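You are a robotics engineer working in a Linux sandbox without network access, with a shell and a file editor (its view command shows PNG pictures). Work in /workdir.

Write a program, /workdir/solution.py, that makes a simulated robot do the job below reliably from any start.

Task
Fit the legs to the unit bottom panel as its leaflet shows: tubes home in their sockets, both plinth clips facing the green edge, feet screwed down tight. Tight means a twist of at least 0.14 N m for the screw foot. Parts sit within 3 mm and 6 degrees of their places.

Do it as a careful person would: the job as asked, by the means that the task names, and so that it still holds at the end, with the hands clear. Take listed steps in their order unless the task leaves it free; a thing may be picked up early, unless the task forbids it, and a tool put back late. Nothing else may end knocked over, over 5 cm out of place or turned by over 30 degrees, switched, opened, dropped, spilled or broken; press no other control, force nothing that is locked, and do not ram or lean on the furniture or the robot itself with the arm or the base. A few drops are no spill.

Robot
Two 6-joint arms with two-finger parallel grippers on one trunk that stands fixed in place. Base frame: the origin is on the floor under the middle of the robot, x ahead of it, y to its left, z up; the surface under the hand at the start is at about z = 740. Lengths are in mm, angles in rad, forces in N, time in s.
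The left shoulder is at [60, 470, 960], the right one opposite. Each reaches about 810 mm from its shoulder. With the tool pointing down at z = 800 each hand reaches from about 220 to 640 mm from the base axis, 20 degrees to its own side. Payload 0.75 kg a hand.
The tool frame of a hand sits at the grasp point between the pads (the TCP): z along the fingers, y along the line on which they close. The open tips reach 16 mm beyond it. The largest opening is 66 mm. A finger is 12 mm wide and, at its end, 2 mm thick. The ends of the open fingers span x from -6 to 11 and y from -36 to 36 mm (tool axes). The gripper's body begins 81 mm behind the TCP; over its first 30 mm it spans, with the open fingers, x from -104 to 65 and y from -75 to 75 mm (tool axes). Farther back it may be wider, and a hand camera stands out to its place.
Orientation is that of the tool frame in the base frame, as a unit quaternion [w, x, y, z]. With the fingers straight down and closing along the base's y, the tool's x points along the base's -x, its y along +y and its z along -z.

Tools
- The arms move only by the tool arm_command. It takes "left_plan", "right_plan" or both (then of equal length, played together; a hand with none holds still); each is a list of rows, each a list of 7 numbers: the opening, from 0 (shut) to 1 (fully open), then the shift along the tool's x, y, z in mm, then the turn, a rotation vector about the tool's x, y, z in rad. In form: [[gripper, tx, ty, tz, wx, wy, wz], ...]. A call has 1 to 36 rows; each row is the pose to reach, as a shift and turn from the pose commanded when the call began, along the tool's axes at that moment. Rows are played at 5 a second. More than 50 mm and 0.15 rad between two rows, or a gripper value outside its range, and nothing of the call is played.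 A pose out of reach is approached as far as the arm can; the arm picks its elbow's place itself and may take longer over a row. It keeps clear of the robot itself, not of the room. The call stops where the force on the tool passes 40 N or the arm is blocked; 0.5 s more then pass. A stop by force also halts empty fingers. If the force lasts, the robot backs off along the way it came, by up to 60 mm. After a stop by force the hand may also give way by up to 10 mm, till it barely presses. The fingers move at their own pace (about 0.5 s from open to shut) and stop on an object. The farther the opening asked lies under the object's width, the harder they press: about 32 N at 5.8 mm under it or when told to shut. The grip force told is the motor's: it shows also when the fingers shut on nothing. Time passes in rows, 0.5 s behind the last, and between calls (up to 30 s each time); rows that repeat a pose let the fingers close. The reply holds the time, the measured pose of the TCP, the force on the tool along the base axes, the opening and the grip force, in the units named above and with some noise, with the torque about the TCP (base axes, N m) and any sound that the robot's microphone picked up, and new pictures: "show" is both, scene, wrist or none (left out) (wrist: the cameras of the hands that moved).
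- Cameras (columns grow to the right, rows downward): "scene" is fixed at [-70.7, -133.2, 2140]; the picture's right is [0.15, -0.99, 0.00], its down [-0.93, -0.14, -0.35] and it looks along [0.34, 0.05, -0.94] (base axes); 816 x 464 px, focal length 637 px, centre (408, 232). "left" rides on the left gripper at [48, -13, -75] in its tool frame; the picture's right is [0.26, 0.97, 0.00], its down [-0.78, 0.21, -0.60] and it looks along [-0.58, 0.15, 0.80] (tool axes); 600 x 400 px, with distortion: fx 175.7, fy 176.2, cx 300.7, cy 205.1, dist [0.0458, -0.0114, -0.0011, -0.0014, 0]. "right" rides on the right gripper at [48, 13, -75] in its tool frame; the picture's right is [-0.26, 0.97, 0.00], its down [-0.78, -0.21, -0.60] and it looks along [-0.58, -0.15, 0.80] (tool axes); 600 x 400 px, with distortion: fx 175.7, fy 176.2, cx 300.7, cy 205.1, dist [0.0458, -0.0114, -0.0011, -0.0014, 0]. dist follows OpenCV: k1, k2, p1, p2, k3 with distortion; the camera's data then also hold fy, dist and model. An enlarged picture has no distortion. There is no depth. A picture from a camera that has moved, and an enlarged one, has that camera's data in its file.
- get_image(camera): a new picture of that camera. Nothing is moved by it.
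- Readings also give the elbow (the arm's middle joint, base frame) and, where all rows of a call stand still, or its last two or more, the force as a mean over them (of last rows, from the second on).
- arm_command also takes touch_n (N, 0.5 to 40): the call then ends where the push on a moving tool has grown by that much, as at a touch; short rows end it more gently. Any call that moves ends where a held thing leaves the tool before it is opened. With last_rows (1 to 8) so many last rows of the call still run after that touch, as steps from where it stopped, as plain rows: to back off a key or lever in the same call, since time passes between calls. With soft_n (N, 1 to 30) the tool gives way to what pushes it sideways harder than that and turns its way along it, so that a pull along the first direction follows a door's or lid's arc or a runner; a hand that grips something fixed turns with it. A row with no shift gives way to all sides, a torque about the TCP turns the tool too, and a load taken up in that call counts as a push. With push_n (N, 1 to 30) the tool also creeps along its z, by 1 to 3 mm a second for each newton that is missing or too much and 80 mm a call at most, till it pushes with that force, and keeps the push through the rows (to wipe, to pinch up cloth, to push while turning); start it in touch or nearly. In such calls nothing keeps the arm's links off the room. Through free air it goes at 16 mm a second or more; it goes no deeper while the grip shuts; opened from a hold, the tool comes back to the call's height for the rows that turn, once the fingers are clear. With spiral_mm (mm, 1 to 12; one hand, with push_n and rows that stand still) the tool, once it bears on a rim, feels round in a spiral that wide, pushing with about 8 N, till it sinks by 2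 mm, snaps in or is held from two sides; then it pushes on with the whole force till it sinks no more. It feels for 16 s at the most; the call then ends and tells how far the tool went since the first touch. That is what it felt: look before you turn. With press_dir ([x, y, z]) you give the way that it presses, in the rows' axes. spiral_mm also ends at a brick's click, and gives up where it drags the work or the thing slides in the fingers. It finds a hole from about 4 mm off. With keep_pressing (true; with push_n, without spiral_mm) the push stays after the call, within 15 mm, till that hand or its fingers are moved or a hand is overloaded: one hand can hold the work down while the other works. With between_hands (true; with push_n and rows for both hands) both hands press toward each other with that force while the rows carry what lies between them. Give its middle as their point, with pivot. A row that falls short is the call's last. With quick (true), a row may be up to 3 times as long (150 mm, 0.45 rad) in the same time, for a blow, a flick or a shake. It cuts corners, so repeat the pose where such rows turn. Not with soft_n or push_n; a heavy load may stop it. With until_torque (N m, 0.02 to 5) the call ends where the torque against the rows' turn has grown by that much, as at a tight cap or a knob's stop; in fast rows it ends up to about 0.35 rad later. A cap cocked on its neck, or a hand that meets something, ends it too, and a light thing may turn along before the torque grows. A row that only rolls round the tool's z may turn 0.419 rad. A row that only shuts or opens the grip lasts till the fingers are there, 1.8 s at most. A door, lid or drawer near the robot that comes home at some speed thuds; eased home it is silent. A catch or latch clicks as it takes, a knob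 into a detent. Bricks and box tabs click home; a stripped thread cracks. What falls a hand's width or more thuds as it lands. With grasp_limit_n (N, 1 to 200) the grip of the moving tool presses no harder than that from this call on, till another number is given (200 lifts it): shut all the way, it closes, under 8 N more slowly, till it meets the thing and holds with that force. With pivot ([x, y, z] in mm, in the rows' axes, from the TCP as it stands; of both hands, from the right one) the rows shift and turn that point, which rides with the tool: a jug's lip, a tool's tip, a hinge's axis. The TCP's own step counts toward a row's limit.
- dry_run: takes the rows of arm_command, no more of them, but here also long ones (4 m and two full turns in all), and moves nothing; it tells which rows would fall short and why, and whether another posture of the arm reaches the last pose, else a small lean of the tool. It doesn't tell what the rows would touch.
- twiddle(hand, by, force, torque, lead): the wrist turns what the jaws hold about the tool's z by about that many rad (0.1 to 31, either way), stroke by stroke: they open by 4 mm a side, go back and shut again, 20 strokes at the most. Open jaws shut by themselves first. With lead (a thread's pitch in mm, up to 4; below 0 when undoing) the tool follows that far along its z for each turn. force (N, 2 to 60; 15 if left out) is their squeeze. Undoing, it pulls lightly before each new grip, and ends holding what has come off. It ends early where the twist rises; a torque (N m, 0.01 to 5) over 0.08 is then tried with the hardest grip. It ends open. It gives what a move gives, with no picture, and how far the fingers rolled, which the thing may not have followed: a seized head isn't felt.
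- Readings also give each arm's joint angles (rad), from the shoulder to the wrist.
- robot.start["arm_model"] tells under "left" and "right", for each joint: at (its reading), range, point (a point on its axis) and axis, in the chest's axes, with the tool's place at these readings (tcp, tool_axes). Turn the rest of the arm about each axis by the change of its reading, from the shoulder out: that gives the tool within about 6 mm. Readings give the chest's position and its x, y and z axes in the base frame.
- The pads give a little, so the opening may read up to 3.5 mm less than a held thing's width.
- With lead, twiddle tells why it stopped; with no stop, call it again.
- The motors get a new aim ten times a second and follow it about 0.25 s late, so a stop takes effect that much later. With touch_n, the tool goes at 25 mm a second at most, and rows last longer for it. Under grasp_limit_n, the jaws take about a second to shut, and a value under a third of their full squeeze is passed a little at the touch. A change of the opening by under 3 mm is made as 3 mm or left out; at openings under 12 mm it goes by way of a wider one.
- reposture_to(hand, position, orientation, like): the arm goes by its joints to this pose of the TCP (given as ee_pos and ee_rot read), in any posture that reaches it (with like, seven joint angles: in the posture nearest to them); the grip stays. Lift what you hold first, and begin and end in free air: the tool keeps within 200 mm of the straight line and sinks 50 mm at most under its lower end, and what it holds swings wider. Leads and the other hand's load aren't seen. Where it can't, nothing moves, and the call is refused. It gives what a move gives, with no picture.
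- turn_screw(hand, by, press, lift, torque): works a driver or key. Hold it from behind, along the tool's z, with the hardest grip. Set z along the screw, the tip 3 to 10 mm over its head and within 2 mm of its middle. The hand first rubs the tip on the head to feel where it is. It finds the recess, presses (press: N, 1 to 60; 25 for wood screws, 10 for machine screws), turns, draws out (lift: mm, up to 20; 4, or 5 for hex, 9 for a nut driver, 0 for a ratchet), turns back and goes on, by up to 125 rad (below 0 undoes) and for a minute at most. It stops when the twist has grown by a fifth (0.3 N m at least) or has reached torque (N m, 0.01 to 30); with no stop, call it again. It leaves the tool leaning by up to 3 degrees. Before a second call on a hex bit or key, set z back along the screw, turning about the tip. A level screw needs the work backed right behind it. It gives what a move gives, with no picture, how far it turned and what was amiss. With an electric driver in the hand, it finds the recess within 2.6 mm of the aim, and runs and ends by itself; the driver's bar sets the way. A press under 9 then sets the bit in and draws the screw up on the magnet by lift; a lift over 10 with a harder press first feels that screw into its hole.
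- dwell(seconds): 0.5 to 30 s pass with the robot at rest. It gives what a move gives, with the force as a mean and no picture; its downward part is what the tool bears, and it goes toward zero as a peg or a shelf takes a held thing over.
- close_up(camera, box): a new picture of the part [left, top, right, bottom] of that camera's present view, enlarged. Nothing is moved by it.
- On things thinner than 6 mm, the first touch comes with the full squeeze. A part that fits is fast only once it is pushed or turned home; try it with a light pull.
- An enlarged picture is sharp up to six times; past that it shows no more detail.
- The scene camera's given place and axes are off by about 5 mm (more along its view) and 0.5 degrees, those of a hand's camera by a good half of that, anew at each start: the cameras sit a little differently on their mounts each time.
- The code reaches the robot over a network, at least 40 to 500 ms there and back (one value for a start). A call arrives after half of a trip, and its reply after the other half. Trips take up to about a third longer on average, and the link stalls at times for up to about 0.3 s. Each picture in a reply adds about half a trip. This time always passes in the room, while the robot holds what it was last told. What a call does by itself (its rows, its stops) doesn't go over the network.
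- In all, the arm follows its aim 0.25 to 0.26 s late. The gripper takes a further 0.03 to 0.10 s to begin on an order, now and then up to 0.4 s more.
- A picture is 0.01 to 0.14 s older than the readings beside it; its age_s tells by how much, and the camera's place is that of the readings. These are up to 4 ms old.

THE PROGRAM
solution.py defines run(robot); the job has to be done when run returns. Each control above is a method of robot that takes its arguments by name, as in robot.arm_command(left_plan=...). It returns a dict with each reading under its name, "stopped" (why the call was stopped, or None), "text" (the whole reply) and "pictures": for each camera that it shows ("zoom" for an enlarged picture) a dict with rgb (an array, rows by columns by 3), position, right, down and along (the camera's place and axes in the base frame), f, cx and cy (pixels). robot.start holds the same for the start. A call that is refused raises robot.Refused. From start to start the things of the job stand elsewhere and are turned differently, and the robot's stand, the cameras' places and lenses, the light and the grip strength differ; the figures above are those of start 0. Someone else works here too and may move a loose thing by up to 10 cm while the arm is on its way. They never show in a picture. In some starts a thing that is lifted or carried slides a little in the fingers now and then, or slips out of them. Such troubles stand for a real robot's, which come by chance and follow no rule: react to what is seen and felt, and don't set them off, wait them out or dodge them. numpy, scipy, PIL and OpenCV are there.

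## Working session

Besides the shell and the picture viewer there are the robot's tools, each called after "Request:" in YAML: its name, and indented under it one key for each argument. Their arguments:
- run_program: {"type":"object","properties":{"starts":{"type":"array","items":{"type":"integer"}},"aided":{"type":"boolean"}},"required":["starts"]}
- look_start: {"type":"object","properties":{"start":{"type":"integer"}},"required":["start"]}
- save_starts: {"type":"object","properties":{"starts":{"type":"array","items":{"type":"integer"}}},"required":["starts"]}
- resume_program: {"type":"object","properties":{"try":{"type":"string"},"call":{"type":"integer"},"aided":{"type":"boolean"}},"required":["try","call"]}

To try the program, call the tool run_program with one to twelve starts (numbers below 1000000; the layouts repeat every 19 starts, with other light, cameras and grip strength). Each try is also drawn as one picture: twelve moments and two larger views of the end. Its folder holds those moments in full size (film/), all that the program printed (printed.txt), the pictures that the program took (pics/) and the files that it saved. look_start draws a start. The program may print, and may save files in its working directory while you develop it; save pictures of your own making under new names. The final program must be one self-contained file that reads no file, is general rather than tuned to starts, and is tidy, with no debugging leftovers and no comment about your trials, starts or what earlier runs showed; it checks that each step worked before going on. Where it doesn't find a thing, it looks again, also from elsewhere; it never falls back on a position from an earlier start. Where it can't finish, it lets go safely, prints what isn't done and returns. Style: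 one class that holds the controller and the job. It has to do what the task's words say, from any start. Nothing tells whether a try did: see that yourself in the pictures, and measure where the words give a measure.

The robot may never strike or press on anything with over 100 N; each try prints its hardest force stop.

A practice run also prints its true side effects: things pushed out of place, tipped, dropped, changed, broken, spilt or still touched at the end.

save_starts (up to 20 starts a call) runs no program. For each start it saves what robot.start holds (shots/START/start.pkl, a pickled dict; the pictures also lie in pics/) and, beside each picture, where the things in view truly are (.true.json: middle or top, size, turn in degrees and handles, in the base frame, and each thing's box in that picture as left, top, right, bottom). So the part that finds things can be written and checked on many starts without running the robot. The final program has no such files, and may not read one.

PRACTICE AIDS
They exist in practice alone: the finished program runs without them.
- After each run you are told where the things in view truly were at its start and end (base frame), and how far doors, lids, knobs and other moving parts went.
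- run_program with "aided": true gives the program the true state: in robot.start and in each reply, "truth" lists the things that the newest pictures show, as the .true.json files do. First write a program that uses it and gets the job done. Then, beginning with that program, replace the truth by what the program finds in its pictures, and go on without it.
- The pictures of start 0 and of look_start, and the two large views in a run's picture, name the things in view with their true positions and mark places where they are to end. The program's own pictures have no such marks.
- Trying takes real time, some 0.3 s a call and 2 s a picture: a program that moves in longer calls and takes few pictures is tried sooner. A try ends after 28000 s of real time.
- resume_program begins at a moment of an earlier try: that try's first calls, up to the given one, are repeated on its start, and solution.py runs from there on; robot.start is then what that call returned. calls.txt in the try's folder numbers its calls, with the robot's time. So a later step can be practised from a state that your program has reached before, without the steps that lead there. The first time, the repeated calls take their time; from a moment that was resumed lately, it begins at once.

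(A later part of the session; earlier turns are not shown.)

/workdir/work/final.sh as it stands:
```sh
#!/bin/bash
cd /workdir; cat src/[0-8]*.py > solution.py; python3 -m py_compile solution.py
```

```bash
cd /workdir && cat src/30_vision.py src/35_search.py
```

```text
# ---------------------------------------------------------------- pictures

def make_view(picture):
    """A picture with its lens, its pose, and its brightness, warmth and greenness as channels."""
    rgb = picture["rgb"].astype(np.float32) / 255
    light = cv2.GaussianBlur(rgb.mean(2), (0, 0), 0.6)
    r, g, b = cv2.split(cv2.GaussianBlur(rgb, (0, 0), 0.9))
    warmth, greenness = (r - b) / (r + b + 0.25), (2 * g - r - b) / (r + b + 0.25)
    told = pose(orthonormal(np.array([picture[k] for k in ("right", "down", "along")]).T), picture["position"])
    return Record(rgb=rgb, tones=np.dstack([light, warmth, greenness]), told=told, T=told,
                  f=np.array([picture["f"], picture.get("fy", picture["f"])]),
                  centre=np.array([picture["cx"], picture["cy"]]), size=np.array(rgb.shape[1::-1]),
                  dist=np.array(picture["dist"]) if "dist" in picture else None, screens=[])


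def project(view, points):
    """Pixels of points given in the base frame."""
    p = (points - view.T[:3, 3]) @ view.T[:3, :3]
    xy = p[..., :2] / np.maximum(p[..., 2:], 1e-2)
    if view.dist is not None:
        k1, k2, p1, p2, k3 = view.dist
        x, y = xy[..., 0], xy[..., 1]
        r2 = np.minimum(x * x + y * y, 4.6)
        gain = 1 + r2 * (k1 + r2 * (k2 + r2 * k3))
        xy = np.stack([x * gain + 2 * p1 * x * y + p2 * (r2 + 2 * x * x),
                       y * gain + 2 * p2 * x * y + p1 * (r2 + 2 * y * y)], -1)
    return xy * view.f + view.centre - 0.5


def in_picture(view, pixels, margin=3):
    return ((pixels > margin) & (pixels < view.size - 1 - margin)).all(-1)


def sample(image, pixels):
    """The image's values at pixels, an array of shape (rows, columns, 2)."""
    pixels = np.clip(pixels, -1e4, 1e4).astype(np.float32)
    return cv2.remap(image, pixels, None, cv2.INTER_LINEAR, borderMode=cv2.BORDER_REPLICATE)


def visible_edges(view, shape, T, others=(), spacing=3.0, margin=3):
    """The edges of a shape that show in a view: points (own frame), the directions across them
    and the step in tone that is expected along those directions."""
    eye = view.T[:3, 3]
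    local, along = edge_points(shape, moved(inverse(T), eye), spacing)
    points, along = moved(T, local), along @ T[:3, :3].T
    across = np.cross(along, unit(points - eye))
    keep = in_picture(view, project(view, points), margin) & (np.linalg.norm(across, axis=1) > 0.25)
    local, points, along, across = local[keep], points[keep], along[keep], unit(across[keep])
    count = len(points)
    rays = unit(np.vstack([points + 0.4 * across, points - 0.4 * across]) - eye)
    depth, tone, owner = cast([(shape, T), *others], eye, rays)
    distance = np.linalg.norm(points - eye, axis=1)
    nearer = np.where(depth[:count] < depth[count:], owner[:count], owner[count:])
    change = tone[:count] - tone[count:]
    outline = (owner[:count] != owner[count:]) & (nearer == 0)
    keep = ((owner[:count] == 0) | (owner[count:] == 0)) & ((np.abs(change).sum(1) > 0.05) | outline)
    keep &= np.abs(np.minimum(depth[:count], depth[count:]) - distance) < 6
    keep &= cast(view.screens, eye, rays[:count])[0] > distance
    R = T[:3, :3]
    return Record(points=local[keep], along=along[keep] @ R, across=across[keep] @ R, change=change[keep])


def edge_frames(view, edges, T):
    """Pixels of the edge points, and the normals to the edges there."""
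    points = moved(T, edges.points)
    pixels = project(view, points)
    along = unit(project(view, points + 0.2 * edges.along @ T[:3, :3].T) - pixels)
    normal = np.c_[-along[:, 1], along[:, 0]]
    side = ((project(view, points + 0.2 * edges.across @ T[:3, :3].T) - pixels) * normal).sum(1)
    return pixels, normal * np.where(side < 0, -1, 1)[:, None]


def match_edges(view, edges, T, reach):
    """For each edge point the best step of tone within reach pixels: where it is, the normal, its strength."""
    pixels, normal = edge_frames(view, edges, T)
    offsets = np.arange(-reach - 1.5, reach + 1.6, 0.5)
    line = pixels[:, None] + normal[:, None] * offsets[:, None]
    along = np.c_[-normal[:, 1], normal[:, 0]][:, None]
    profile = sum(sample(view.tones, line + k * along) for k in (-1.5, 0, 1.5)) / 3
    slope = profile[:, 4:] - profile[:, :-4]
    response = np.maximum((slope[..., :2] * unit(edges.change)[:, None]).sum(2), 0.55 * np.linalg.norm(slope, axis=2))
    offsets = offsets[2:-2]
    peak = (response[:, 1:-1] >= response[:, :-2]) & (response[:, 1:-1] > response[:, 2:])
    strength = response[:, 1:-1] / (0.15 + np.minimum(profile[:, 5:-1, 0], profile[:, 1:-5, 0]))
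    merit = np.where(peak, np.tanh(strength / 0.5) * (1 - 0.5 * (offsets[1:-1] / reach) ** 2), 0)
    best, rows = merit.argmax(1), np.arange(len(pixels))
    a, b, c = (response[rows, best + k] for k in range(3))
    found = offsets[best + 1] + 0.25 * np.clip((c - a) / np.maximum(2 * b - a - c, 1e-6), -1, 1)
    strength = np.where(merit[rows, best] > 0, strength[rows, best], 0)
    return pixels + normal * found[:, None], normal, strength


def unseen(T):
    return Record(T=T, information=np.zeros((6, 6)), seen=0, share=0.0, presence=0.0)


def fit(views, shape, T, prior, others=(), reach=(8, 4, 2), spacing=3.0, start=None):
    """Fits a shape's edges to pictures. T is the expected pose and prior the covariance (or the six
    deviations) of a twist in its frame. Gives the pose, the pictures' information about such a twist,
    the number of edge points in view, the share of them that was found, and that share if faint and
    loosely matching edges count too."""
    prior = np.asarray(prior, float)
    stiffness = np.linalg.inv(np.diag(prior ** 2) if prior.ndim == 1 else prior)
    now = T if start is None else start
    sharpest = max(view.f[0] for view in views)
    for pixels in reach:
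        sets = []
        for view in views:
            edges = visible_edges(view, shape, now, others, spacing)
            if len(edges.points):
                own = max(2.0, round(pixels * view.f[0] / sharpest))
                sets.append((view, edges, own, *match_edges(view, edges, now, own)))
        if not sets:
            return unseen(T)
        for narrowing in (1.0, 0.6, 0.4, 0.3):
            information, pull, seen, found, hinted = np.zeros((6, 6)), np.zeros(6), 0.0, 0.0, 0.0
            for view, edges, own, target, normal, strength in sets:
                at = project(view, moved(now, edges.points))
                miss = ((target - at) * normal).sum(1)
                J = np.stack([((project(view, moved(now @ step(d), edges.points)) - at) * normal).sum(1) / d.sum()
                              for d in np.diag([0.02] * 3 + [2e-4] * 3)], 1)
                width = max(0.7, own * narrowing)
                trust = np.clip(np.linalg.norm(edges.change, axis=1) / 0.25, 0.4, 1)
                weight = trust * np.clip(strength / 0.15, 0, 1) ** 2 / (1 + (miss / width) ** 2) ** 2
                weight /= (0.8 + 0.2 * own) ** 2
                information += J.T @ (J * weight[:, None])
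                pull += J.T @ (weight * miss)
                seen += trust.sum()
                found += trust @ ((strength > 0.06) & (np.abs(miss) < 1.5))
                hinted += trust @ ((strength > 0.04) & (np.abs(miss) < np.clip(view.f[0] / 300, 1.5, 2.5)))
            now = now @ step(np.linalg.solve(information + stiffness, pull - stiffness @ twist_of(inverse(T) @ now)))
    return Record(T=now, information=information, seen=seen, share=found / seen, presence=hinted / seen)


def evidence(found):
    """How many more edge points a fit has found than chance would give."""
    return (found.share - 0.35) * found.seen


def agreement(view, edges, poses, blur):
    """How well the edges agree with a picture at each of many poses, from 0 to 1; blur in pixels."""
    if not len(edges.points):
        return np.zeros(len(poses))
    tones = cv2.GaussianBlur(view.tones, (0, 0), blur)
    poses = np.asarray(poses)
    R, p = poses[:, :3, :3].transpose(0, 2, 1), poses[:, None, :3, 3]
    points = edges.points @ R + p
    pixels = project(view, points)
    normal = unit(project(view, points + 0.2 * edges.across @ R) - pixels) * (1 + blur)
    a, b = sample(tones, pixels + normal), sample(tones, pixels - normal)
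    strength = ((a - b)[..., :2] * unit(edges.change)).sum(2) / (0.15 + np.minimum(a[..., 0], b[..., 0]))
    trust = np.minimum(1, np.linalg.norm(edges.change, axis=1) / 0.25)
    return (np.tanh(strength / 0.5) * in_picture(view, pixels)) @ trust / trust.sum()


def locate(views, shape, T, prior, others=(), spacing=2.0):
    """Like fit, with the first view searched beforehand, coarse to fine, where the pose is unsure by some pixels."""
    view, edges = views[0], visible_edges(views[0], shape, T, others, 3 * spacing)
    if len(edges.points) < 8:
        return unseen(T)
    twists = np.random.default_rng(0).standard_normal((3, 800, 6)) @ np.linalg.cholesky(prior).T
    pixels = np.array([project(view, moved(T @ step(twist), edges.points)) for twist in [np.zeros(6), *twists[0, :30]]])
    unsure, leaders = np.median(np.linalg.norm(pixels - pixels[0], axis=2)), T[None]
    for draws, scale in zip(twists, (1.3, 0.5, 0.2)):
        if unsure * scale > 2:
            guesses = np.resize(leaders, (len(draws), 4, 4)) @ [step(scale * twist) for twist in draws]
            leaders = guesses[np.argsort(-agreement(view, edges, guesses, min(unsure * scale / 4, 6)))[:20]]
    best = max((fit(views[:1], shape, T, prior, others, (8, 4, 2) if unsure > 6 else (4, 2), 1.5 * spacing, start)
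                for start in [T, *leaders[:3 * (len(leaders) > 1)]]), key=evidence)
    return fit(views, shape, T, prior, others, (9, 5, 3), spacing, best.T) if len(views) > 1 else best


def pixel_owners(view, things, stride=4):
    """For a coarse grid of pixels, the number of the thing that is seen there: -1 for none, -2 for a finger."""
    u, v = np.meshgrid(*(np.arange(0, n, stride) + stride / 2 for n in view.size))
    lens = np.array([[view.f[0], 0, view.centre[0]], [0, view.f[1], view.centre[1]], [0, 0, 1]])
    xy = cv2.undistortPoints(np.c_[u.ravel(), v.ravel()][:, None], lens, view.dist)[:, 0]
    rays = unit(np.c_[xy, np.ones(len(xy))]) @ view.T[:3, :3].T
    owner = cast(things + view.screens, view.T[:3, 3], rays)[2]
    return np.where(owner >= len(things), -2, owner).reshape(u.shape)


def full_size(view, coarse):
    return cv2.resize(coarse.astype(np.float32), tuple(int(n) for n in view.size))


def values_at(view, image, free, poses, points):
    """An image's values at points of a thing in many poses, and whether each of them is in plain sight."""
    world = points @ poses[:, :3, :3].transpose(0, 2, 1) + poses[:, None, :3, 3]
    pixels = project(view, world)
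    both = np.dstack([image, free]).astype(np.float32)
    values = np.concatenate([sample(both, pixels[k:k + 30000]) for k in range(0, len(poses), 30000)])
    return values[..., 0], (values[..., 1] > 0.9) & in_picture(view, pixels)


def grid_about(T, spans, strides):
    """Poses round T, shifted in x and y and turned about z."""
    ranges = [np.arange(-(n // d), n // d + 1) * d for n, d in zip(spans, strides)]
    x, y, yaw = (a.ravel() for a in np.meshgrid(*ranges))
    poses = np.tile(np.eye(4), (len(x), 1, 1))
    poses[:, :3, :3] = Rotation.from_rotvec(np.outer(yaw * DEG, UP)).as_matrix()
    poses[:, 0, 3], poses[:, 1, 3] = x, y
    return T @ poses


def border_pairs(outline, z, width, spacing):
    """Pairs of points just inside and just outside a level outline."""
    return np.array([[[*(a + (b - a) * s - k * width * n), z] for k in (1, -1)]
                     for a, b, n in zip(outline, np.roll(outline, -1, 0), sides(outline)[0])
                     for count in [max(1, round(np.linalg.norm(b - a) / spacing))]
                     for s in (np.arange(count) + 0.5) / count])


def best_match(views, images, poses, pairs):
    """The pose at which the images are most often higher at the first point of a pair than at the second,
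    and the number of pairs that speak for it."""
    score = np.zeros(len(poses))
    for view, image in zip(views, images):
        free = full_size(view, pixel_owners(view, []) == -1)
        values, seen = values_at(view, image, free, poses, pairs.reshape(-1, 3))
        score += (np.tanh(values[:, ::2] - values[:, 1::2]) * seen[:, ::2] * seen[:, 1::2]).sum(1)
    return poses[score.argmax()], score.max()


def log_colours(view, blur):
    """Brightness, blueness and redness as logarithms, so that their steps do not depend on the exposure."""
    r, g, b = np.log(cv2.GaussianBlur(view.rgb, (0, 0), blur) + 0.04).transpose(2, 0, 1)
    return (r + g + b) / 3, b - (r + g) / 2, r - g


def guess_panel(view):
    """Where four dark sockets on a white sheet are likeliest, and how likely, from 0 to 1."""
    pairs = np.vstack([border_pairs(rectangle(x - 29, x + 29, y - 29, y + 29), 6, 11, 60)[:, ::-1] for x, y in SOCKETS])
    image = [log_colours(view, 1.5)[0] / 1.2]
    T = best_match([view], image, grid_about(shift(450, 0, PANEL_Z), (220, 300, 90), (12, 12, 6)), pairs)[0]
    pairs = np.vstack([border_pairs(rectangle(x - 30, x + 30, y - 30, y + 30), 6, 6, 20)[:, ::-1] for x, y in SOCKETS])
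    T, score = best_match([view], image, grid_about(T, (18, 18, 9), (3, 3, 1.5)), pairs)
    return T, score / len(pairs)


def green_edge_lead(view, panel):
    """How much greener the edge at the panel's -x is than the one at its +x, summed over what is in sight."""
    free, lead = full_size(view, pixel_owners(view, []) == -1), 0.0
    pairs = np.array([[x, y, 0] for y in range(-60, 61, 10) for x in (-100, -121)], float)
    for sign in (1, -1):
        values, seen = values_at(view, log_colours(view, 0.7)[2], free, panel[None], pairs * [sign, 1, 1])
        lead += sign * ((values[0, ::2] - values[0, 1::2] - 0.08) * seen[0, ::2] * seen[0, 1::2]).sum()
    return lead


def find_board(views, near):
    """The reddish board on the green table, with its two racks."""
    colours = [log_colours(view, 1.0) for view in views]
    reds, T = [c[2] / 0.12 for c in colours], shift(*near[:2], BOARD_Z)
    for spans, strides, width in (((120, 120, 20), (12, 12, 2), 12), ((12, 12, 2), (2, 2, 0.5), 4)):
        T = best_match(views, reds, grid_about(T, spans, strides), border_pairs(BOARD[0].outline, -4, width, 60))[0]
    racks = np.vstack([border_pairs(rack.outline, rack.z1, 5, 40) for rack in BOARD[1:]])
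    return best_match(views, [c[0] / 0.3 for c in colours], np.array([T, T @ upright([0, 0, 0], np.pi)]), racks)[0]


def find_leaflet(views, board):
    """The white sheet that leans back behind the board."""
    images, T = [log_colours(view, 1.0)[0] / 0.4 for view in views], shift(board[0, 3] + 230, board[1, 3], TABLE_Z)
    for spans, strides, width in (((84, 240, 27), (12, 16, 3), 12), ((15, 15, 3), (3, 3, 0.75), 4)):
        pairs = border_pairs(rectangle(0, 302, -210, 210), 0, width, 50) @ rot([0, 90 * DEG - LEAFLET_LEAN, 0])
        T = best_match(views, images, grid_about(T, spans, strides), pairs)[0]
    return T @ pose(rot([0, LEAFLET_LEAN, 0]))


def search_images(view, known, panel, cue):
    """Brightness and warmth, each with the pixels that no known thing hides, and where small spots stand out
    by a cue: the weights of brightness and blueness, and the greatest width in pixels. On the panel's white face,
    dark spots count too."""
    free = cv2.erode(full_size(view, pixel_owners(view, known) == -1), np.ones((3, 3)))
    light, blue, _ = log_colours(view, 1.2)

    def standing_out(lightness, blueness, width):
        image = np.where(free > 0.9, lightness * light + blueness * blue, 9).astype(np.float32)
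        return cv2.morphologyEx(image, cv2.MORPH_TOPHAT, np.ones((width, width))).clip(0, 1) * (free > 0.9)
    backdrop = [(PANEL_FACE, panel)]
    on_face = full_size(view, pixel_owners(view, backdrop) == 0)
    spots = np.maximum(standing_out(*cue), standing_out(-1.0, 0.0, 45) * on_face)
    return Record(tones=np.dstack([light, -1.6 * blue, free]), free=free, spots=cv2.GaussianBlur(spots, (0, 0), 6),
                  backdrop=backdrop)


def support(view, image, shape, poses):
    """For each of many like poses, how much of a shape's edges a picture bears out, and how much it shows."""
    T = poses[len(poses) // 2]
    edges = visible_edges(Record(**{**vars(view), "screens": []}), shape, T, image.backdrop, 7.0, -150)
    if len(edges.points) < 5:
        return np.zeros((2, len(poses)))
    pixels = project(view, edges.points @ poses[:, :3, :3].transpose(0, 2, 1) + poses[:, None, :3, 3])
    normal = 2 * edge_frames(view, edges, T)[1]
    a, b = sample(image.tones, pixels + normal), sample(image.tones, pixels - normal)
    seen = (np.minimum(a[..., 2], b[..., 2]) > 0.9) & in_picture(view, pixels)
    trust = np.minimum(1, np.linalg.norm(edges.change, axis=1) / 0.25)
    agreed = np.tanh(((a - b)[..., :2] * unit(edges.change)).sum(2) / 0.25)
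    return np.array([agreed * seen, seen]) @ trust / trust.sum()


def nearness(view, points):
    """A weight for what a view tells about points, which falls with the size of its pixels there."""
    return np.minimum(1, 2.1 * view.f[0] / np.linalg.norm(points - view.T[:3, 3], axis=-1)) ** 3


def sweep(views, images, shape, spots, turns):
    """The best score and pose of a shape at each spot of a square grid, over some turns and all views."""
    side = round(len(spots) ** 0.5)
    best, poses = np.zeros(len(spots)), np.tile(np.eye(4), (len(spots), 1, 1))
    for turn in turns:
        tried = np.tile(turn, (len(spots), 1, 1))
        tried[:, :3, 3] += spots
        total, weight = 0.0, 0.5
        for view, image in zip(views, images):
            agreed, seen = nearness(view, spots.mean(0)) * support(view, image, shape, tried)
            total = total + (agreed + cv2.dilate(agreed.reshape(side, side), np.ones((3, 3))).ravel()) / 2
            weight = weight + seen
        better = total / weight > best
        best[better], poses[better] = (total / weight)[better], tried[better]
    return best, poses


def level_doubt(kind, T, mm, yaw, height=1.5, tilt=0.02):
    """The covariance, in its own frame, of a part that may be shifted and turned on what it lies on."""
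    return carried_doubt(kind, inverse(T) @ shift(*moved(T, kind.middle)), [mm, mm, height, tilt, tilt, yaw])


def carried_doubt(kind, frame, deviations):
    """The covariance of a part's pose from deviations in another frame. A round part is not let spin."""
    A = adjoint(frame) * deviations
    A[5] *= len(kind.spins) == 1
    return A @ A.T + 1e-8 * np.eye(6)
```

```bash
cd /workdir && work/final.sh && awk 'length>120{print FILENAME":"FNR}' solution.py; python3 -m pyflakes solution.py 2>&1 | head; grep -n "open(\|print(\|truth\|pickle" solution.py; wc solution.py; cp solution.py snap/clean_036.py; rm -rf snap/src; cp -r src snap/src
```

```text
python3.13: No module named pyflakes
1948:            print("Stopping:", trouble)
1951:            print(f"Not done: the {kind.name} at socket {socket + 1}")
  1955  13408 104630 solution.py
```

Request:
run_program:
  starts: [62,65,69,70,71,72,73,74,75,76,77,78]

```text
start 62: the program ran to its end; ended at 765 s after 489 calls; force stops 0; side effects: none; picture: runs/036_start62/film.png
truly, at the start (base frame, mm): unit bottom panel middle [354.0, 45.0, 773.0], turned -90.0 degrees; leg tube middle [228.0, 424.0, 797.0], turned -163.0 degrees; leg tube middle [586.0, 299.0, 757.0], turned -93.0 degrees; leg tube middle [291.0, 419.0, 797.0], turned 118.0 degrees; leg tube middle [420.0, 270.0, 797.0], turned -90.0 degrees; plinth clip middle [260.0, 313.0, 765.0], turned 8.0 degrees; plinth clip middle [399.0, 417.0, 765.0], turned -16.0 degrees; screw foot middle [482.0, -214.0, 771.0], turned -166.0 degrees; screw foot middle [250.0, -315.0, 772.0], turned -95.0 degrees; screw foot middle [285.0, -179.0, 773.0], turned 58.0 degrees; screw foot middle [399.0, -362.0, 771.0], turned -61.0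 degrees; unit legs kit board middle [345.0, 45.0, 758.0], turned -90.0 degrees; unit legs leaflet middle [641.0, 58.0, 873.0], turned -88.0 degrees
truly, at the end (base frame, mm): unit bottom panel middle [354.0, 45.0, 773.0], turned -90.0 degrees; leg tube middle [430.0, 150.0, 823.0], turned -154.0 degrees; leg tube middle [280.0, 150.0, 823.0], turned -153.0 degrees; leg tube middle [280.0, -60.0, 823.0], turned 147.0 degrees; leg tube middle [430.0, -60.0, 823.0], turned -33.0 degrees; plinth clip middle [270.0, 150.0, 813.0], turned -87.0 degrees; plinth clip middle [270.0, -60.0, 813.0], turned -89.0 degrees; screw foot middle [430.0, 150.0, 867.0], turned 161.0 degrees; screw foot middle [430.0, -60.0, 867.0], turned 38.0 degrees; screw foot middle [280.0, -60.0, 867.0], turned 41.0 degrees; screw foot middle [280.0, 150.0, 867.0], turned 57.0 degrees; brown mailer right inner wall middle [303.0, 759.0, 741.0], turned to 0.0 degrees (shut 90.0, open 0.0); brown mailer right outer wall middle [303.0, 826.0, 741.0], turned to -0.0 degrees (shut 90.0, open 0.0); brown mailer right front ear middle [217.0, 835.0, 741.0], turned to -0.0 degrees (shut 90.0, open 0.0)
truly, parts that move: brown mailer right inner wall turns from 90 (shut) to 0 (open) degrees: 0 at the start, 0 to 0 on the way, 0 at the end; brown mailer right wall top turns from 90 (shut) to 0 (open) degrees: 0 at the start, 0 to 0 on the way, 0 at the end; brown mailer right outer wall turns from 90 (shut) to 0 (open) degrees: -0 at the start, -0 to -0 on the way, -0 at the end; brown mailer right back ear turns from 90 (shut) to 0 (open) degrees: 0 at the start, 0 to 0 on the way, 0 at the end; brown mailer right front ear turns from 90 (shut) to 0 (open) degrees: -0 at the start, -0 to -0 on the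 way, -0 at the end

start 65: the program ran to its end; ended at 1001 s after 525 calls; force stops 0; side effects: none; picture: runs/036_start65/film.png
truly, at the start (base frame, mm): unit bottom panel middle [440.0, 6.0, 773.0], turned -89.0 degrees; leg tube middle [326.0, 392.0, 797.0], turned 166.0 degrees; leg tube middle [560.0, 375.0, 797.0], turned -64.0 degrees; leg tube middle [652.0, 326.0, 757.0], turned -83.0 degrees; leg tube middle [465.0, 376.0, 797.0], turned -15.0 degrees; plinth clip middle [305.0, 304.0, 765.0], turned 58.0 degrees; plinth clip middle [340.0, 215.0, 765.0], turned -68.0 degrees; screw foot middle [549.0, -225.0, 771.0], turned -173.0 degrees; screw foot middle [436.0, -372.0, 771.0], turned 50.0 degrees; screw foot middle [534.0, -341.0, 771.0], turned 165.0 degrees; screw foot middle [299.0, -330.0, 771.0], turned 74.0 degrees; unit legs kit board middle [430.0, 6.0, 758.0], turned -89.0 degrees; unit legs leaflet middle [733.0, -45.0, 873.0], turned -86.0 degrees
truly, at the end (base frame, mm): unit bottom panel middle [440.0, 6.0, 773.0], turned -89.0 degrees; leg tube middle [365.0, 110.0, 823.0], turned 148.0 degrees; leg tube middle [367.0, -100.0, 823.0], turned -33.0 degrees; leg tube middle [517.0, -99.0, 823.0], turned 28.0 degrees; leg tube middle [515.0, 111.0, 823.0], turned 28.0 degrees; plinth clip middle [357.0, -100.0, 813.0], turned -87.0 degrees; plinth clip middle [355.0, 110.0, 813.0], turned -89.0 degrees; screw foot middle [517.0, -99.0, 867.0], turned -145.0 degrees; screw foot middle [515.0, 111.0, 867.0], turned 2.0 degrees; screw foot middle [365.0, 110.0, 867.0], turned -91.0 degrees; screw foot middle [367.0, -100.0, 867.0], turned 72.0 degrees; brown mailer right inner wall middle [403.0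, 709.0, 741.0], turned to 0.0 degrees (shut 90.0, open 0.0); brown mailer right wall top middle [403.0, 742.0, 741.0], turned to 0.0 degrees (shut 90.0, open 0.0); wax tin middle [530.0, 635.0, 749.0], turned -90.0 degrees; brown mailer right front ear middle [317.0, 785.0, 741.0], turned to -0.0 degrees (shut 90.0, open 0.0); brown mailer right outer wall middle [403.0, 776.0, 741.0], turned to -0.0 degrees (shut 90.0, open 0.0)
truly, parts that move: brown mailer right inner wall turns from 90 (shut) to 0 (open) degrees: 0 at the start, 0 to 0 on the way, 0 at the end; brown mailer right wall top turns from 90 (shut) to 0 (open) degrees: 0 at the start, 0 to 0 on the way, 0 at the end; brown mailer right front ear turns from 90 (shut) to 0 (open) degrees: -0 at the start, -0 to -0 on the way, -0 at the end; brown mailer right outer wall turns from 90 (shut) to 0 (open) degrees: -0 at the start, -0 to -0 on the way, -0 at the end; brown mailer right back ear turns from 90 (shut) to 0 (open) degrees: 0 at the start, 0 to 0 on the way, 0 at the end

start 69: the program ran to its end; ended at 1183 s after 593 calls; force stops 0; side effects: none; picture: runs/036_start69/film.png
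truly, at the start (base frame, mm): unit bottom panel middle [404.0, -55.0, 773.0], turned -90.0 degrees; leg tube middle [531.0, 291.0, 797.0], turned 161.0 degrees; leg tube middle [286.0, 151.0, 797.0], turned 50.0 degrees; leg tube middle [616.0, 233.0, 757.0], turned -72.0 degrees; leg tube middle [301.0, 236.0, 797.0], turned -36.0 degrees; plinth clip middle [263.0, 340.0, 765.0], turned 123.0 degrees; plinth clip middle [451.0, 350.0, 765.0], turned -101.0 degrees; screw foot middle [335.0, -280.0, 773.0], turned -90.0 degrees; screw foot middle [349.0, -411.0, 772.0], turned 159.0 degrees; screw foot middle [435.0, -280.0, 773.0], turned -90.0 degrees; screw foot middle [534.0, -345.0, 771.0], turned 163.0 degrees; unit legs kit board middle [395.0, -55.0, 758.0], turned -90.0 degrees; unit legs leaflet middle [696.0, -2.0, 873.0], turned -87.0 degrees
truly, at the end (base frame, mm): unit bottom panel middle [405.0, -55.0, 773.0], turned -90.0 degrees; leg tube middle [480.0, -160.0, 823.0], turned 147.0 degrees; leg tube middle [330.0, 50.0, 823.0], turned 26.0 degrees; leg tube middle [330.0, -160.0, 823.0], turned 146.0 degrees; leg tube middle [480.0, 49.0, 823.0], turned -92.0 degrees; plinth clip middle [320.0, 50.0, 813.0], turned -89.0 degrees; plinth clip middle [320.0, -160.0, 813.0], turned -90.0 degrees; screw foot middle [330.0, -160.0, 867.0], turned -64.0 degrees; screw foot middle [330.0, 50.0, 867.0], turned -65.0 degrees; screw foot middle [480.0, -160.0, 867.0], turned -79.0 degrees; screw foot middle [480.0, 49.0, 867.0], turned 119.0 degrees; brown mailer right inner wall middle [353.0, 659.0, 741.0], turned to 0.0 degrees (shut 90.0, open 0.0); wax tin middle [480.0, 585.0, 749.0], turned -90.0 degrees; brown mailer right wall top middle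 [353.0, 692.0, 741.0], turned to 0.0 degrees (shut 90.0, open 0.0); brown mailer right front ear middle [267.0, 735.0, 741.0], turned to -0.0 degrees (shut 90.0, open 0.0); brown mailer right outer wall middle [353.0, 726.0, 741.0], turned to -0.0 degrees (shut 90.0, open 0.0)
truly, parts that move: brown mailer right inner wall turns from 90 (shut) to 0 (open) degrees: 0 at the start, 0 to 0 on the way, 0 at the end; brown mailer right wall top turns from 90 (shut) to 0 (open) degrees: 0 at the start, 0 to 0 on the way, 0 at the end; brown mailer right front ear turns from 90 (shut) to 0 (open) degrees: -0 at the start, -0 to -0 on the way, -0 at the end; brown mailer right outer wall turns from 90 (shut) to 0 (open) degrees: -0 at the start, -0 to -0 on the way, -0 at the end; brown mailer right back ear turns from 90 (shut) to 0 (open) degrees: 0 at the start, 0 to 0 on the way, 0 at the end

start 70: the program ran to its end; ended at 966 s after 590 calls; force stops 0; side effects: none; picture: runs/036_start70/film.png
truly, at the start (base frame, mm): unit bottom panel middle [397.0, 113.0, 773.0], turned -91.0 degrees; leg tube middle [271.0, 507.0, 797.0], turned -65.0 degrees; leg tube middle [254.0, 344.0, 797.0], turned 34.0 degrees; leg tube middle [388.0, 494.0, 797.0], turned 89.0 degrees; leg tube middle [452.0, 480.0, 797.0], turned -2.0 degrees; plinth clip middle [582.0, 402.0, 765.0], turned 94.0 degrees; plinth clip middle [312.0, 427.0, 765.0], turned 149.0 degrees; screw foot middle [371.0, -278.0, 771.0], turned 163.0 degrees; screw foot middle [259.0, -260.0, 771.0], turned 20.0 degrees; screw foot middle [503.0, -139.0, 771.0], turned 65.0 degrees; screw foot middle [274.0, -144.0, 771.0], turned -45.0 degrees; unit legs kit board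 middle [387.0, 113.0, 758.0], turned -91.0 degrees; unit legs leaflet middle [679.0, 32.0, 873.0], turned -90.0 degrees; wax tin middle [480.0, 735.0, 749.0], turned -90.0 degrees
truly, at the end (base frame, mm): unit bottom panel middle [397.0, 113.0, 773.0], turned -91.0 degrees; leg tube middle [325.0, 220.0, 823.0], turned -95.0 degrees; leg tube middle [475.0, 217.0, 823.0], turned 26.0 degrees; leg tube middle [471.0, 7.0, 823.0], turned 86.0 degrees; leg tube middle [321.0, 10.0, 823.0], turned -35.0 degrees; plinth clip middle [311.0, 10.0, 813.0], turned -89.0 degrees; plinth clip middle [315.0, 220.0, 813.0], turned -90.0 degrees; screw foot middle [325.0, 220.0, 867.0], turned 113.0 degrees; screw foot middle [321.0, 10.0, 867.0], turned -44.0 degrees; screw foot middle [471.0, 7.0, 867.0], turned 107.0 degrees; screw foot middle [475.0, 217.0, 867.0], turned -48.0 degrees; brown mailer right inner wall middle [353.0, 809.0, 741.0], turned to 0.0 degrees (shut 90.0, open 0.0); brown mailer right wall top middle [353.0, 842.0, 741.0], turned to 0.0 degrees (shut 90.0, open 0.0)
truly, parts that move: brown mailer right inner wall turns from 90 (shut) to 0 (open) degrees: 0 at the start, 0 to 0 on the way, 0 at the end; brown mailer right wall top turns from 90 (shut) to 0 (open) degrees: 0 at the start, 0 to 0 on the way, 0 at the end; brown mailer right outer wall turns from 90 (shut) to 0 (open) degrees: -0 at the start, -0 to -0 on the way, -0 at the end; brown mailer right back ear turns from 90 (shut) to 0 (open) degrees: 0 at the start, 0 to 0 on the way, 0 at the end; brown mailer right front ear turns from 90 (shut) to 0 (open) degrees: -0 at the start, -0 to -0 on the way, -0 at the end; brown mailer right lid wing turns from 90 (shut) to 0 (open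) degrees: 0 at the start, 0 to 0 on the way, 0 at the end

start 71: the program ran to its end; ended at 840 s after 521 calls; force stops 0; side effects: none; picture: runs/036_start71/film.png
truly, at the start (base frame, mm): unit bottom panel middle [371.0, 75.0, 773.0], turned 1.0 degrees; leg tube middle [358.0, 243.0, 797.0], turned 49.0 degrees; leg tube middle [508.0, 377.0, 797.0], turned 162.0 degrees; leg tube middle [375.0, 438.0, 797.0], turned -67.0 degrees; leg tube middle [294.0, 398.0, 797.0], turned 79.0 degrees; plinth clip middle [278.0, 316.0, 765.0], turned -128.0 degrees; plinth clip middle [277.0, 472.0, 765.0], turned 138.0 degrees; screw foot middle [502.0, -245.0, 771.0], turned -29.0 degrees; screw foot middle [419.0, -324.0, 771.0], turned 164.0 degrees; screw foot middle [281.0, -263.0, 772.0], turned 53.0 degrees; screw foot middle [488.0, -141.0, 771.0], turned -16.0 degrees; unit legs kit board middle [372.0, 85.0, 758.0], turned -88.0 degrees; unit legs leaflet middle [666.0, 189.0, 873.0], turned -89.0 degrees
truly, at the end (base frame, mm): unit bottom panel middle [371.0, 75.0, 773.0], turned 1.0 degrees; leg tube middle [477.0, 1.0, 823.0], turned -2.0 degrees; leg tube middle [476.0, 151.0, 823.0], turned 177.0 degrees; leg tube middle [267.0, -1.0, 823.0], turned -62.0 degrees; leg tube middle [266.0, 149.0, 823.0], turned 57.0 degrees; plinth clip middle [477.0, -9.0, 813.0], turned 1.0 degrees; plinth clip middle [267.0, -11.0, 813.0], turned -1.0 degrees; screw foot middle [476.0, 151.0, 867.0], turned -7.0 degrees; screw foot middle [266.0, 149.0, 867.0], turned -63.0 degrees; screw foot middle [267.0, -1.0, 867.0], turned 51.0 degrees; screw foot middle [477.0, 1.0, 867.0], turned 42.0 degrees; wax tin middle [480.0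, 735.0, 749.0], turned -90.0 degrees; brown mailer right inner wall middle [353.0, 809.0, 741.0], turned to 0.0 degrees (shut 90.0, open 0.0); brown mailer right wall top middle [353.0, 842.0, 741.0], turned to 0.0 degrees (shut 90.0, open 0.0)
truly, parts that move: brown mailer right inner wall turns from 90 (shut) to 0 (open) degrees: 0 at the start, 0 to 0 on the way, 0 at the end; brown mailer right wall top turns from 90 (shut) to 0 (open) degrees: 0 at the start, 0 to 0 on the way, 0 at the end; brown mailer right outer wall turns from 90 (shut) to 0 (open) degrees: -0 at the start, -0 to -0 on the way, -0 at the end; brown mailer right front ear turns from 90 (shut) to 0 (open) degrees: -0 at the start, -0 to -0 on the way, -0 at the end

start 72: the program ran to its end; ended at 927 s after 560 calls; force stops 0; side effects: none; picture: runs/036_start72/film.png
truly, at the start (base frame, mm): unit bottom panel middle [483.0, 99.0, 773.0], turned -89.0 degrees; leg tube middle [555.0, 470.0, 797.0], turned 82.0 degrees; leg tube middle [599.0, 285.0, 797.0], turned -176.0 degrees; leg tube middle [475.0, 469.0, 797.0], turned 127.0 degrees; leg tube middle [546.0, 325.0, 797.0], turned -89.0 degrees; plinth clip middle [363.0, 495.0, 765.0], turned 115.0 degrees; plinth clip middle [347.0, 354.0, 765.0], turned -113.0 degrees; screw foot middle [347.0, -232.0, 771.0], turned -13.0 degrees; screw foot middle [472.0, -291.0, 771.0], turned 155.0 degrees; screw foot middle [568.0, -97.0, 771.0], turned 81.0 degrees; screw foot middle [559.0, -216.0, 773.0], turned -5.0 degrees; unit legs kit board middle [474.0, 99.0, 758.0], turned -89.0 degrees
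truly, at the end (base frame, mm): unit bottom panel middle [483.0, 99.0, 773.0], turned -89.0 degrees; leg tube middle [557.0, 205.0, 823.0], turned 88.0 degrees; leg tube middle [407.0, 203.0, 823.0], turned 148.0 degrees; leg tube middle [560.0, -5.0, 823.0], turned 149.0 degrees; leg tube middle [410.0, -7.0, 823.0], turned -153.0 degrees; plinth clip middle [400.0, -7.0, 813.0], turned -88.0 degrees; plinth clip middle [397.0, 203.0, 813.0], turned -88.0 degrees; screw foot middle [557.0, 205.0, 867.0], turned -77.0 degrees; screw foot middle [407.0, 203.0, 867.0], turned 121.0 degrees; screw foot middle [560.0, -5.0, 867.0], turned 109.0 degrees; screw foot middle [410.0, -7.0, 867.0], turned 21.0 degrees
truly, parts that move: brown mailer right inner wall turns from 90 (shut) to 0 (open) degrees: 0 at the start, 0 to 0 on the way, 0 at the end; brown mailer right back ear turns from 90 (shut) to 0 (open) degrees: 0 at the start, 0 to 0 on the way, 0 at the end; brown mailer right front ear turns from 90 (shut) to 0 (open) degrees: -0 at the start, -0 to -0 on the way, -0 at the end; brown mailer right wall top turns from 90 (shut) to 0 (open) degrees: 0 at the start, 0 to 0 on the way, 0 at the end; brown mailer right outer wall turns from 90 (shut) to 0 (open) degrees: -0 at the start, -0 to -0 on the way, -0 at the end

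start 73: the program ran to its end; ended at 1118 s after 651 calls; force stops 0; side effects: none; picture: runs/036_start73/film.png
truly, at the start (base frame, mm): unit bottom panel middle [492.0, 84.0, 773.0], turned -91.0 degrees; leg tube middle [409.0, 369.0, 797.0], turned 123.0 degrees; leg tube middle [475.0, 309.0, 797.0], turned -91.0 degrees; leg tube middle [362.0, 459.0, 797.0], turned -115.0 degrees; leg tube middle [435.0, 435.0, 797.0], turned 148.0 degrees; plinth clip middle [549.0, 477.0, 765.0], turned 62.0 degrees; plinth clip middle [380.0, 306.0, 765.0], turned -91.0 degrees; screw foot middle [420.0, -140.0, 773.0], turned -91.0 degrees; screw foot middle [346.0, -159.0, 771.0], turned 55.0 degrees; screw foot middle [595.0, -232.0, 771.0], turned -146.0 degrees; screw foot middle [349.0, -301.0, 771.0], turned -72.0 degrees; unit legs kit board middle [483.0, 84.0, 758.0], turned -91.0 degrees
truly, at the end (base frame, mm): unit bottom panel middle [492.0, 84.0, 773.0], turned -91.0 degrees; leg tube middle [416.0, -20.0, 823.0], turned 26.0 degrees; leg tube middle [566.0, -22.0, 823.0], turned -93.0 degrees; leg tube middle [419.0, 190.0, 823.0], turned -153.0 degrees; leg tube middle [570.0, 188.0, 823.0], turned -153.0 degrees; plinth clip middle [407.0, -20.0, 813.0], turned -92.0 degrees; plinth clip middle [410.0, 190.0, 813.0], turned -88.0 degrees; screw foot middle [416.0, -20.0, 867.0], turned -109.0 degrees; screw foot middle [570.0, 188.0, 867.0], turned 23.0 degrees; screw foot middle [566.0, -22.0, 867.0], turned -89.0 degrees; screw foot middle [419.0, 190.0, 867.0], turned -158.0 degrees; brown mailer right inner wall middle [453.0, 759.0, 741.0], turned to 0.0 degrees (shut 90.0, open 0.0); brown mailer right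 wall top middle [453.0, 792.0, 741.0], turned to 0.0 degrees (shut 90.0, open 0.0); wax tin middle [580.0, 685.0, 749.0], turned -90.0 degrees; brown mailer right front ear middle [367.0, 835.0, 741.0], turned to -0.0 degrees (shut 90.0, open 0.0)
truly, parts that move: brown mailer right inner wall turns from 90 (shut) to 0 (open) degrees: 0 at the start, 0 to 0 on the way, 0 at the end; brown mailer right wall top turns from 90 (shut) to 0 (open) degrees: 0 at the start, 0 to 0 on the way, 0 at the end; brown mailer right front ear turns from 90 (shut) to 0 (open) degrees: -0 at the start, -0 to -0 on the way, -0 at the end; brown mailer right outer wall turns from 90 (shut) to 0 (open) degrees: -0 at the start, -0 to -0 on the way, -0 at the end; brown mailer right back ear turns from 90 (shut) to 0 (open) degrees: 0 at the start, 0 to 0 on the way, 0 at the end; brown mailer right lid wing turns from 90 (shut) to 0 (open) degrees: 0 at the start, 0 to 0 on the way, 0 at the end

start 74: the program ran to its end; ended at 1032 s after 603 calls; force stops 0; side effects: none; picture: runs/036_start74/film.png
truly, at the start (base frame, mm): unit bottom panel middle [495.0, 48.0, 773.0], turned -89.0 degrees; leg tube middle [620.0, 375.0, 797.0], turned 58.0 degrees; leg tube middle [336.0, 234.0, 797.0], turned -25.0 degrees; leg tube middle [547.0, 406.0, 797.0], turned -40.0 degrees; leg tube middle [411.0, 238.0, 797.0], turned 130.0 degrees; plinth clip middle [365.0, 314.0, 765.0], turned -44.0 degrees; plinth clip middle [358.0, 443.0, 765.0], turned 11.0 degrees; screw foot middle [376.0, -201.0, 771.0], turned -44.0 degrees; screw foot middle [568.0, -316.0, 771.0], turned 171.0 degrees; screw foot middle [584.0, -235.0, 771.0], turned -4.0 degrees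; screw foot middle [397.0, -346.0, 771.0], turned 86.0 degrees; unit legs kit board middle [485.0, 48.0, 758.0], turned -89.0 degrees
truly, at the end (base frame, mm): unit bottom panel middle [495.0, 48.0, 773.0], turned -89.0 degrees; leg tube middle [569.0, 154.0, 823.0], turned 89.0 degrees; leg tube middle [419.0, 152.0, 823.0], turned -32.0 degrees; leg tube middle [422.0, -58.0, 823.0], turned -33.0 degrees; leg tube middle [572.0, -56.0, 823.0], turned 148.0 degrees; plinth clip middle [413.0, -58.0, 813.0], turned -88.0 degrees; plinth clip middle [409.0, 152.0, 813.0], turned -88.0 degrees; screw foot middle [572.0, -56.0, 867.0], turned 14.0 degrees; screw foot middle [419.0, 152.0, 867.0], turned 151.0 degrees; screw foot middle [422.0, -58.0, 867.0], turned 24.0 degrees; screw foot middle [569.0, 154.0, 867.0], turned -4.0 degrees; brown mailer right inner wall middle [453.0, 759.0, 741.0], turned to 0.0 degrees (shut 90.0, open 0.0); brown mailer right wall top middle [453.0, 792.0, 741.0], turned to 0.0 degrees (shut 90.0, open 0.0); wax tin middle [580.0, 685.0, 749.0], turned -90.0 degrees
truly, parts that move: brown mailer right inner wall turns from 90 (shut) to 0 (open) degrees: 0 at the start, 0 to 0 on the way, 0 at the end; brown mailer right wall top turns from 90 (shut) to 0 (open) degrees: 0 at the start, 0 to 0 on the way, 0 at the end; brown mailer right front ear turns from 90 (shut) to 0 (open) degrees: -0 at the start, -0 to -0 on the way, -0 at the end; brown mailer right outer wall turns from 90 (shut) to 0 (open) degrees: -0 at the start, -0 to -0 on the way, -0 at the end

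start 75: the program ran to its end; ended at 981 s after 561 calls; force stops 0; side effects: none; picture: runs/036_start75/film.png
truly, at the start (base frame, mm): unit bottom panel middle [486.0, 97.0, 773.0], turned -91.0 degrees; leg tube middle [609.0, 281.0, 797.0], turned 14.0 degrees; leg tube middle [373.0, 456.0, 797.0], turned 62.0 degrees; leg tube middle [562.0, 455.0, 797.0], turned 67.0 degrees; leg tube middle [453.0, 460.0, 797.0], turned -16.0 degrees; plinth clip middle [625.0, 439.0, 765.0], turned -173.0 degrees; plinth clip middle [352.0, 379.0, 765.0], turned -146.0 degrees; screw foot middle [411.0, -126.0, 773.0], turned -91.0 degrees; screw foot middle [336.0, -225.0, 771.0], turned 148.0 degrees; screw foot middle [511.0, -128.0, 773.0], turned -91.0 degrees; screw foot middle [588.0, -168.0, 771.0], turned -56.0 degrees; unit legs kit board middle [477.0, 98.0, 758.0], turned -91.0 degrees; unit legs leaflet middle [761.0, -40.0, 873.0], turned -92.0 degrees
truly, at the end (base frame, mm): unit bottom panel middle [487.0, 97.0, 773.0], turned -92.0 degrees; leg tube middle [565.0, 200.0, 823.0], turned 25.0 degrees; leg tube middle [415.0, 204.0, 823.0], turned 25.0 degrees; leg tube middle [409.0, -6.0, 823.0], turned -35.0 degrees; leg tube middle [559.0, -10.0, 823.0], turned -35.0 degrees; plinth clip middle [405.0, 204.0, 813.0], turned -91.0 degrees; plinth clip middle [400.0, -6.0, 813.0], turned -92.0 degrees; screw foot middle [565.0, 200.0, 867.0], turned -53.0 degrees; screw foot middle [415.0, 204.0, 867.0], turned 51.0 degrees; screw foot middle [409.0, -6.0, 867.0], turned -82.0 degrees; screw foot middle [559.0, -10.0, 867.0], turned -76.0 degrees; brown mailer right inner wall middle [453.0, 759.0, 741.0], turned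 to 0.0 degrees (shut 90.0, open 0.0); brown mailer right wall top middle [453.0, 792.0, 741.0], turned to 0.0 degrees (shut 90.0, open 0.0); brown mailer right front ear middle [367.0, 835.0, 741.0], turned to -0.0 degrees (shut 90.0, open 0.0); wax tin middle [580.0, 685.0, 749.0], turned -90.0 degrees
truly, parts that move: brown mailer right inner wall turns from 90 (shut) to 0 (open) degrees: 0 at the start, 0 to 0 on the way, 0 at the end; brown mailer right wall top turns from 90 (shut) to 0 (open) degrees: 0 at the start, 0 to 0 on the way, 0 at the end; brown mailer right front ear turns from 90 (shut) to 0 (open) degrees: -0 at the start, -0 to -0 on the way, -0 at the end; brown mailer right outer wall turns from 90 (shut) to 0 (open) degrees: -0 at the start, -0 to -0 on the way, -0 at the end; brown mailer right back ear turns from 90 (shut) to 0 (open) degrees: 0 at the start, 0 to 0 on the way, 0 at the end

start 76: the program ran to its end; ended at 886 s after 530 calls; force stops 0; side effects: none; picture: runs/036_start76/film.png
truly, at the start (base frame, mm): unit bottom panel middle [425.0, -23.0, 773.0], turned -90.0 degrees; leg tube middle [542.0, 307.0, 797.0], turned 64.0 degrees; leg tube middle [405.0, 202.0, 797.0], turned -90.0 degrees; leg tube middle [409.0, 335.0, 797.0], turned -166.0 degrees; leg tube middle [515.0, 364.0, 797.0], turned 95.0 degrees; plinth clip middle [330.0, 310.0, 765.0], turned -143.0 degrees; plinth clip middle [332.0, 218.0, 765.0], turned -155.0 degrees; screw foot middle [285.0, -290.0, 771.0], turned 4.0 degrees; screw foot middle [415.0, -410.0, 771.0], turned -111.0 degrees; screw foot middle [512.0, -260.0, 771.0], turned 7.0 degrees; screw foot middle [504.0, -403.0, 771.0], turned 79.0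 degrees; unit legs kit board middle [415.0, -23.0, 758.0], turned -90.0 degrees; unit legs leaflet middle [682.0, 87.0, 873.0], turned -90.0 degrees
truly, at the end (base frame, mm): unit bottom panel middle [425.0, -23.0, 773.0], turned -90.0 degrees; leg tube middle [501.0, 82.0, 823.0], turned 87.0 degrees; leg tube middle [501.0, -128.0, 823.0], turned -92.0 degrees; leg tube middle [350.0, 81.0, 823.0], turned -153.0 degrees; leg tube middle [351.0, -129.0, 823.0], turned 87.0 degrees; plinth clip middle [341.0, 81.0, 813.0], turned -90.0 degrees; plinth clip middle [341.0, -128.0, 813.0], turned -91.0 degrees; screw foot middle [351.0, -129.0, 867.0], turned 2.0 degrees; screw foot middle [501.0, 82.0, 867.0], turned -128.0 degrees; screw foot middle [501.0, -128.0, 867.0], turned 35.0 degrees; screw foot middle [350.0, 81.0, 867.0], turned -163.0 degrees; brown mailer right inner wall middle [403.0, 709.0, 741.0], turned to 0.0 degrees (shut 90.0, open 0.0); wax tin middle [530.0, 635.0, 749.0], turned -90.0 degrees; brown mailer right front ear middle [317.0, 785.0, 741.0], turned to -0.0 degrees (shut 90.0, open 0.0); yellow carton middle [565.0, 715.0, 749.0], turned -84.0 degrees
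truly, parts that move: brown mailer right inner wall turns from 90 (shut) to 0 (open) degrees: 0 at the start, 0 to 0 on the way, 0 at the end; brown mailer right wall top turns from 90 (shut) to 0 (open) degrees: 0 at the start, 0 to 0 on the way, 0 at the end; brown mailer right front ear turns from 90 (shut) to 0 (open) degrees: -0 at the start, -0 to -0 on the way, -0 at the end; brown mailer right outer wall turns from 90 (shut) to 0 (open) degrees: -0 at the start, -0 to -0 on the way, -0 at the end

start 77: the program ran to its end; ended at 1012 s after 539 calls; force stops 0; side effects: none; picture: runs/036_start77/film.png
truly, at the start (base frame, mm): unit bottom panel middle [404.0, 145.0, 773.0], turned -90.0 degrees; leg tube middle [305.0, 421.0, 797.0], turned -87.0 degrees; leg tube middle [521.0, 530.0, 797.0], turned -126.0 degrees; leg tube middle [250.0, 385.0, 797.0], turned -99.0 degrees; leg tube middle [608.0, 465.0, 757.0], turned -88.0 degrees; plinth clip middle [348.0, 544.0, 765.0], turned -74.0 degrees; plinth clip middle [425.0, 516.0, 765.0], turned -69.0 degrees; screw foot middle [293.0, -246.0, 771.0], turned 113.0 degrees; screw foot middle [441.0, -249.0, 771.0], turned -174.0 degrees; screw foot middle [261.0, -77.0, 771.0], turned 11.0 degrees; screw foot middle [525.0, -118.0, 771.0], turned -78.0 degrees; unit legs kit board middle [395.0, 145.0, 758.0], turned -90.0 degrees; unit legs leaflet middle [664.0, 178.0, 873.0], turned -92.0 degrees; wax tin middle [480.0, 785.0, 749.0], turned -90.0 degrees
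truly, at the end (base frame, mm): unit bottom panel middle [404.0, 145.0, 773.0], turned -90.0 degrees; leg tube middle [480.0, 250.0, 823.0], turned -93.0 degrees; leg tube middle [330.0, 40.0, 823.0], turned -153.0 degrees; leg tube middle [330.0, 250.0, 823.0], turned -93.0 degrees; leg tube middle [480.0, 40.0, 823.0], turned -93.0 degrees; plinth clip middle [320.0, 40.0, 813.0], turned -88.0 degrees; plinth clip middle [319.0, 250.0, 813.0], turned -90.0 degrees; screw foot middle [330.0, 40.0, 867.0], turned 157.0 degrees; screw foot middle [330.0, 250.0, 867.0], turned 32.0 degrees; screw foot middle [480.0, 250.0, 867.0], turned 23.0 degrees; screw foot middle [480.0, 40.0, 867.0], turned -20.0 degrees; wax tin middle [480.0, 785.0, 749.0], turned -90.0 degrees
truly, parts that move: brown mailer right inner wall turns from 90 (shut) to 0 (open) degrees: 0 at the start, 0 to 0 on the way, 0 at the end; brown mailer right wall top turns from 90 (shut) to 0 (open) degrees: 0 at the start, 0 to 0 on the way, 0 at the end; brown mailer right outer wall turns from 90 (shut) to 0 (open) degrees: -0 at the start, -0 to -0 on the way, -0 at the end

start 78: the program ran to its end; ended at 1014 s after 518 calls; force stops 0; side effects: none; picture: runs/036_start78/film.png
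truly, at the start (base frame, mm): unit bottom panel middle [423.0, 142.0, 773.0], turned -90.0 degrees; leg tube middle [357.0, 519.0, 797.0], turned -168.0 degrees; leg tube middle [402.0, 367.0, 797.0], turned -90.0 degrees; leg tube middle [539.0, 461.0, 797.0], turned -37.0 degrees; leg tube middle [487.0, 367.0, 797.0], turned -90.0 degrees; plinth clip middle [519.0, 537.0, 765.0], turned 42.0 degrees; plinth clip middle [324.0, 451.0, 765.0], turned -171.0 degrees; screw foot middle [389.0, -268.0, 771.0], turned 9.0 degrees; screw foot middle [309.0, -129.0, 772.0], turned -63.0 degrees; screw foot middle [507.0, -175.0, 771.0], turned 112.0 degrees; screw foot middle [310.0, -257.0, 771.0], turned 103.0 degrees; unit legs kit board middle [413.0, 142.0, 758.0], turned -90.0 degrees; unit legs leaflet middle [702.0, 185.0, 873.0], turned -96.0 degrees
truly, at the end (base frame, mm): unit bottom panel middle [423.0, 142.0, 773.0], turned -90.0 degrees; leg tube middle [348.0, 246.0, 823.0], turned 147.0 degrees; leg tube middle [498.0, 247.0, 823.0], turned -93.0 degrees; leg tube middle [499.0, 37.0, 823.0], turned -32.0 degrees; leg tube middle [349.0, 36.0, 823.0], turned -93.0 degrees; plinth clip middle [340.0, 36.0, 813.0], turned -86.0 degrees; plinth clip middle [339.0, 246.0, 813.0], turned -89.0 degrees; screw foot middle [348.0, 246.0, 867.0], turned -84.0 degrees; screw foot middle [498.0, 247.0, 867.0], turned -66.0 degrees; screw foot middle [349.0, 36.0, 867.0], turned 155.0 degrees; screw foot middle [499.0, 37.0, 867.0], turned 41.0 degrees
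truly, parts that move: brown mailer right inner wall turns from 90 (shut) to 0 (open) degrees: 0 at the start, 0 to 0 on the way, 0 at the end; brown mailer right wall top turns from 90 (shut) to 0 (open) degrees: 0 at the start, 0 to 0 on the way, 0 at the end; brown mailer right outer wall turns from 90 (shut) to 0 (open) degrees: -0 at the start, -0 to -0 on the way, -0 at the end; brown mailer right back ear turns from 90 (shut) to 0 (open) degrees: 0 at the start, 0 to 0 on the way, 0 at the end
```

```bash
cd /workdir && cmp solution.py snap/clean_036.py && echo same && ls runs/036_start78 && wc -c runs/036_*/printed.txt | tail -13 && cat runs/036_start78/printed.txt | head -5; wc -l runs/036_start78/calls.txt; grep -n "until_torque" runs/036_start78/calls.txt | tail -4 | cut -c1-400
```

```text
same
calls.txt
film
film.png
pics
printed.txt
solution.py
0 runs/036_start62/printed.txt
0 runs/036_start65/printed.txt
0 runs/036_start69/printed.txt
0 runs/036_start70/printed.txt
0 runs/036_start71/printed.txt
0 runs/036_start72/printed.txt
0 runs/036_start73/printed.txt
0 runs/036_start74/printed.txt
0 runs/036_start75/printed.txt
0 runs/036_start76/printed.txt
0 runs/036_start77/printed.txt
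0 runs/036_start78/printed.txt
0 total
518 runs/036_start78/calls.txt
```

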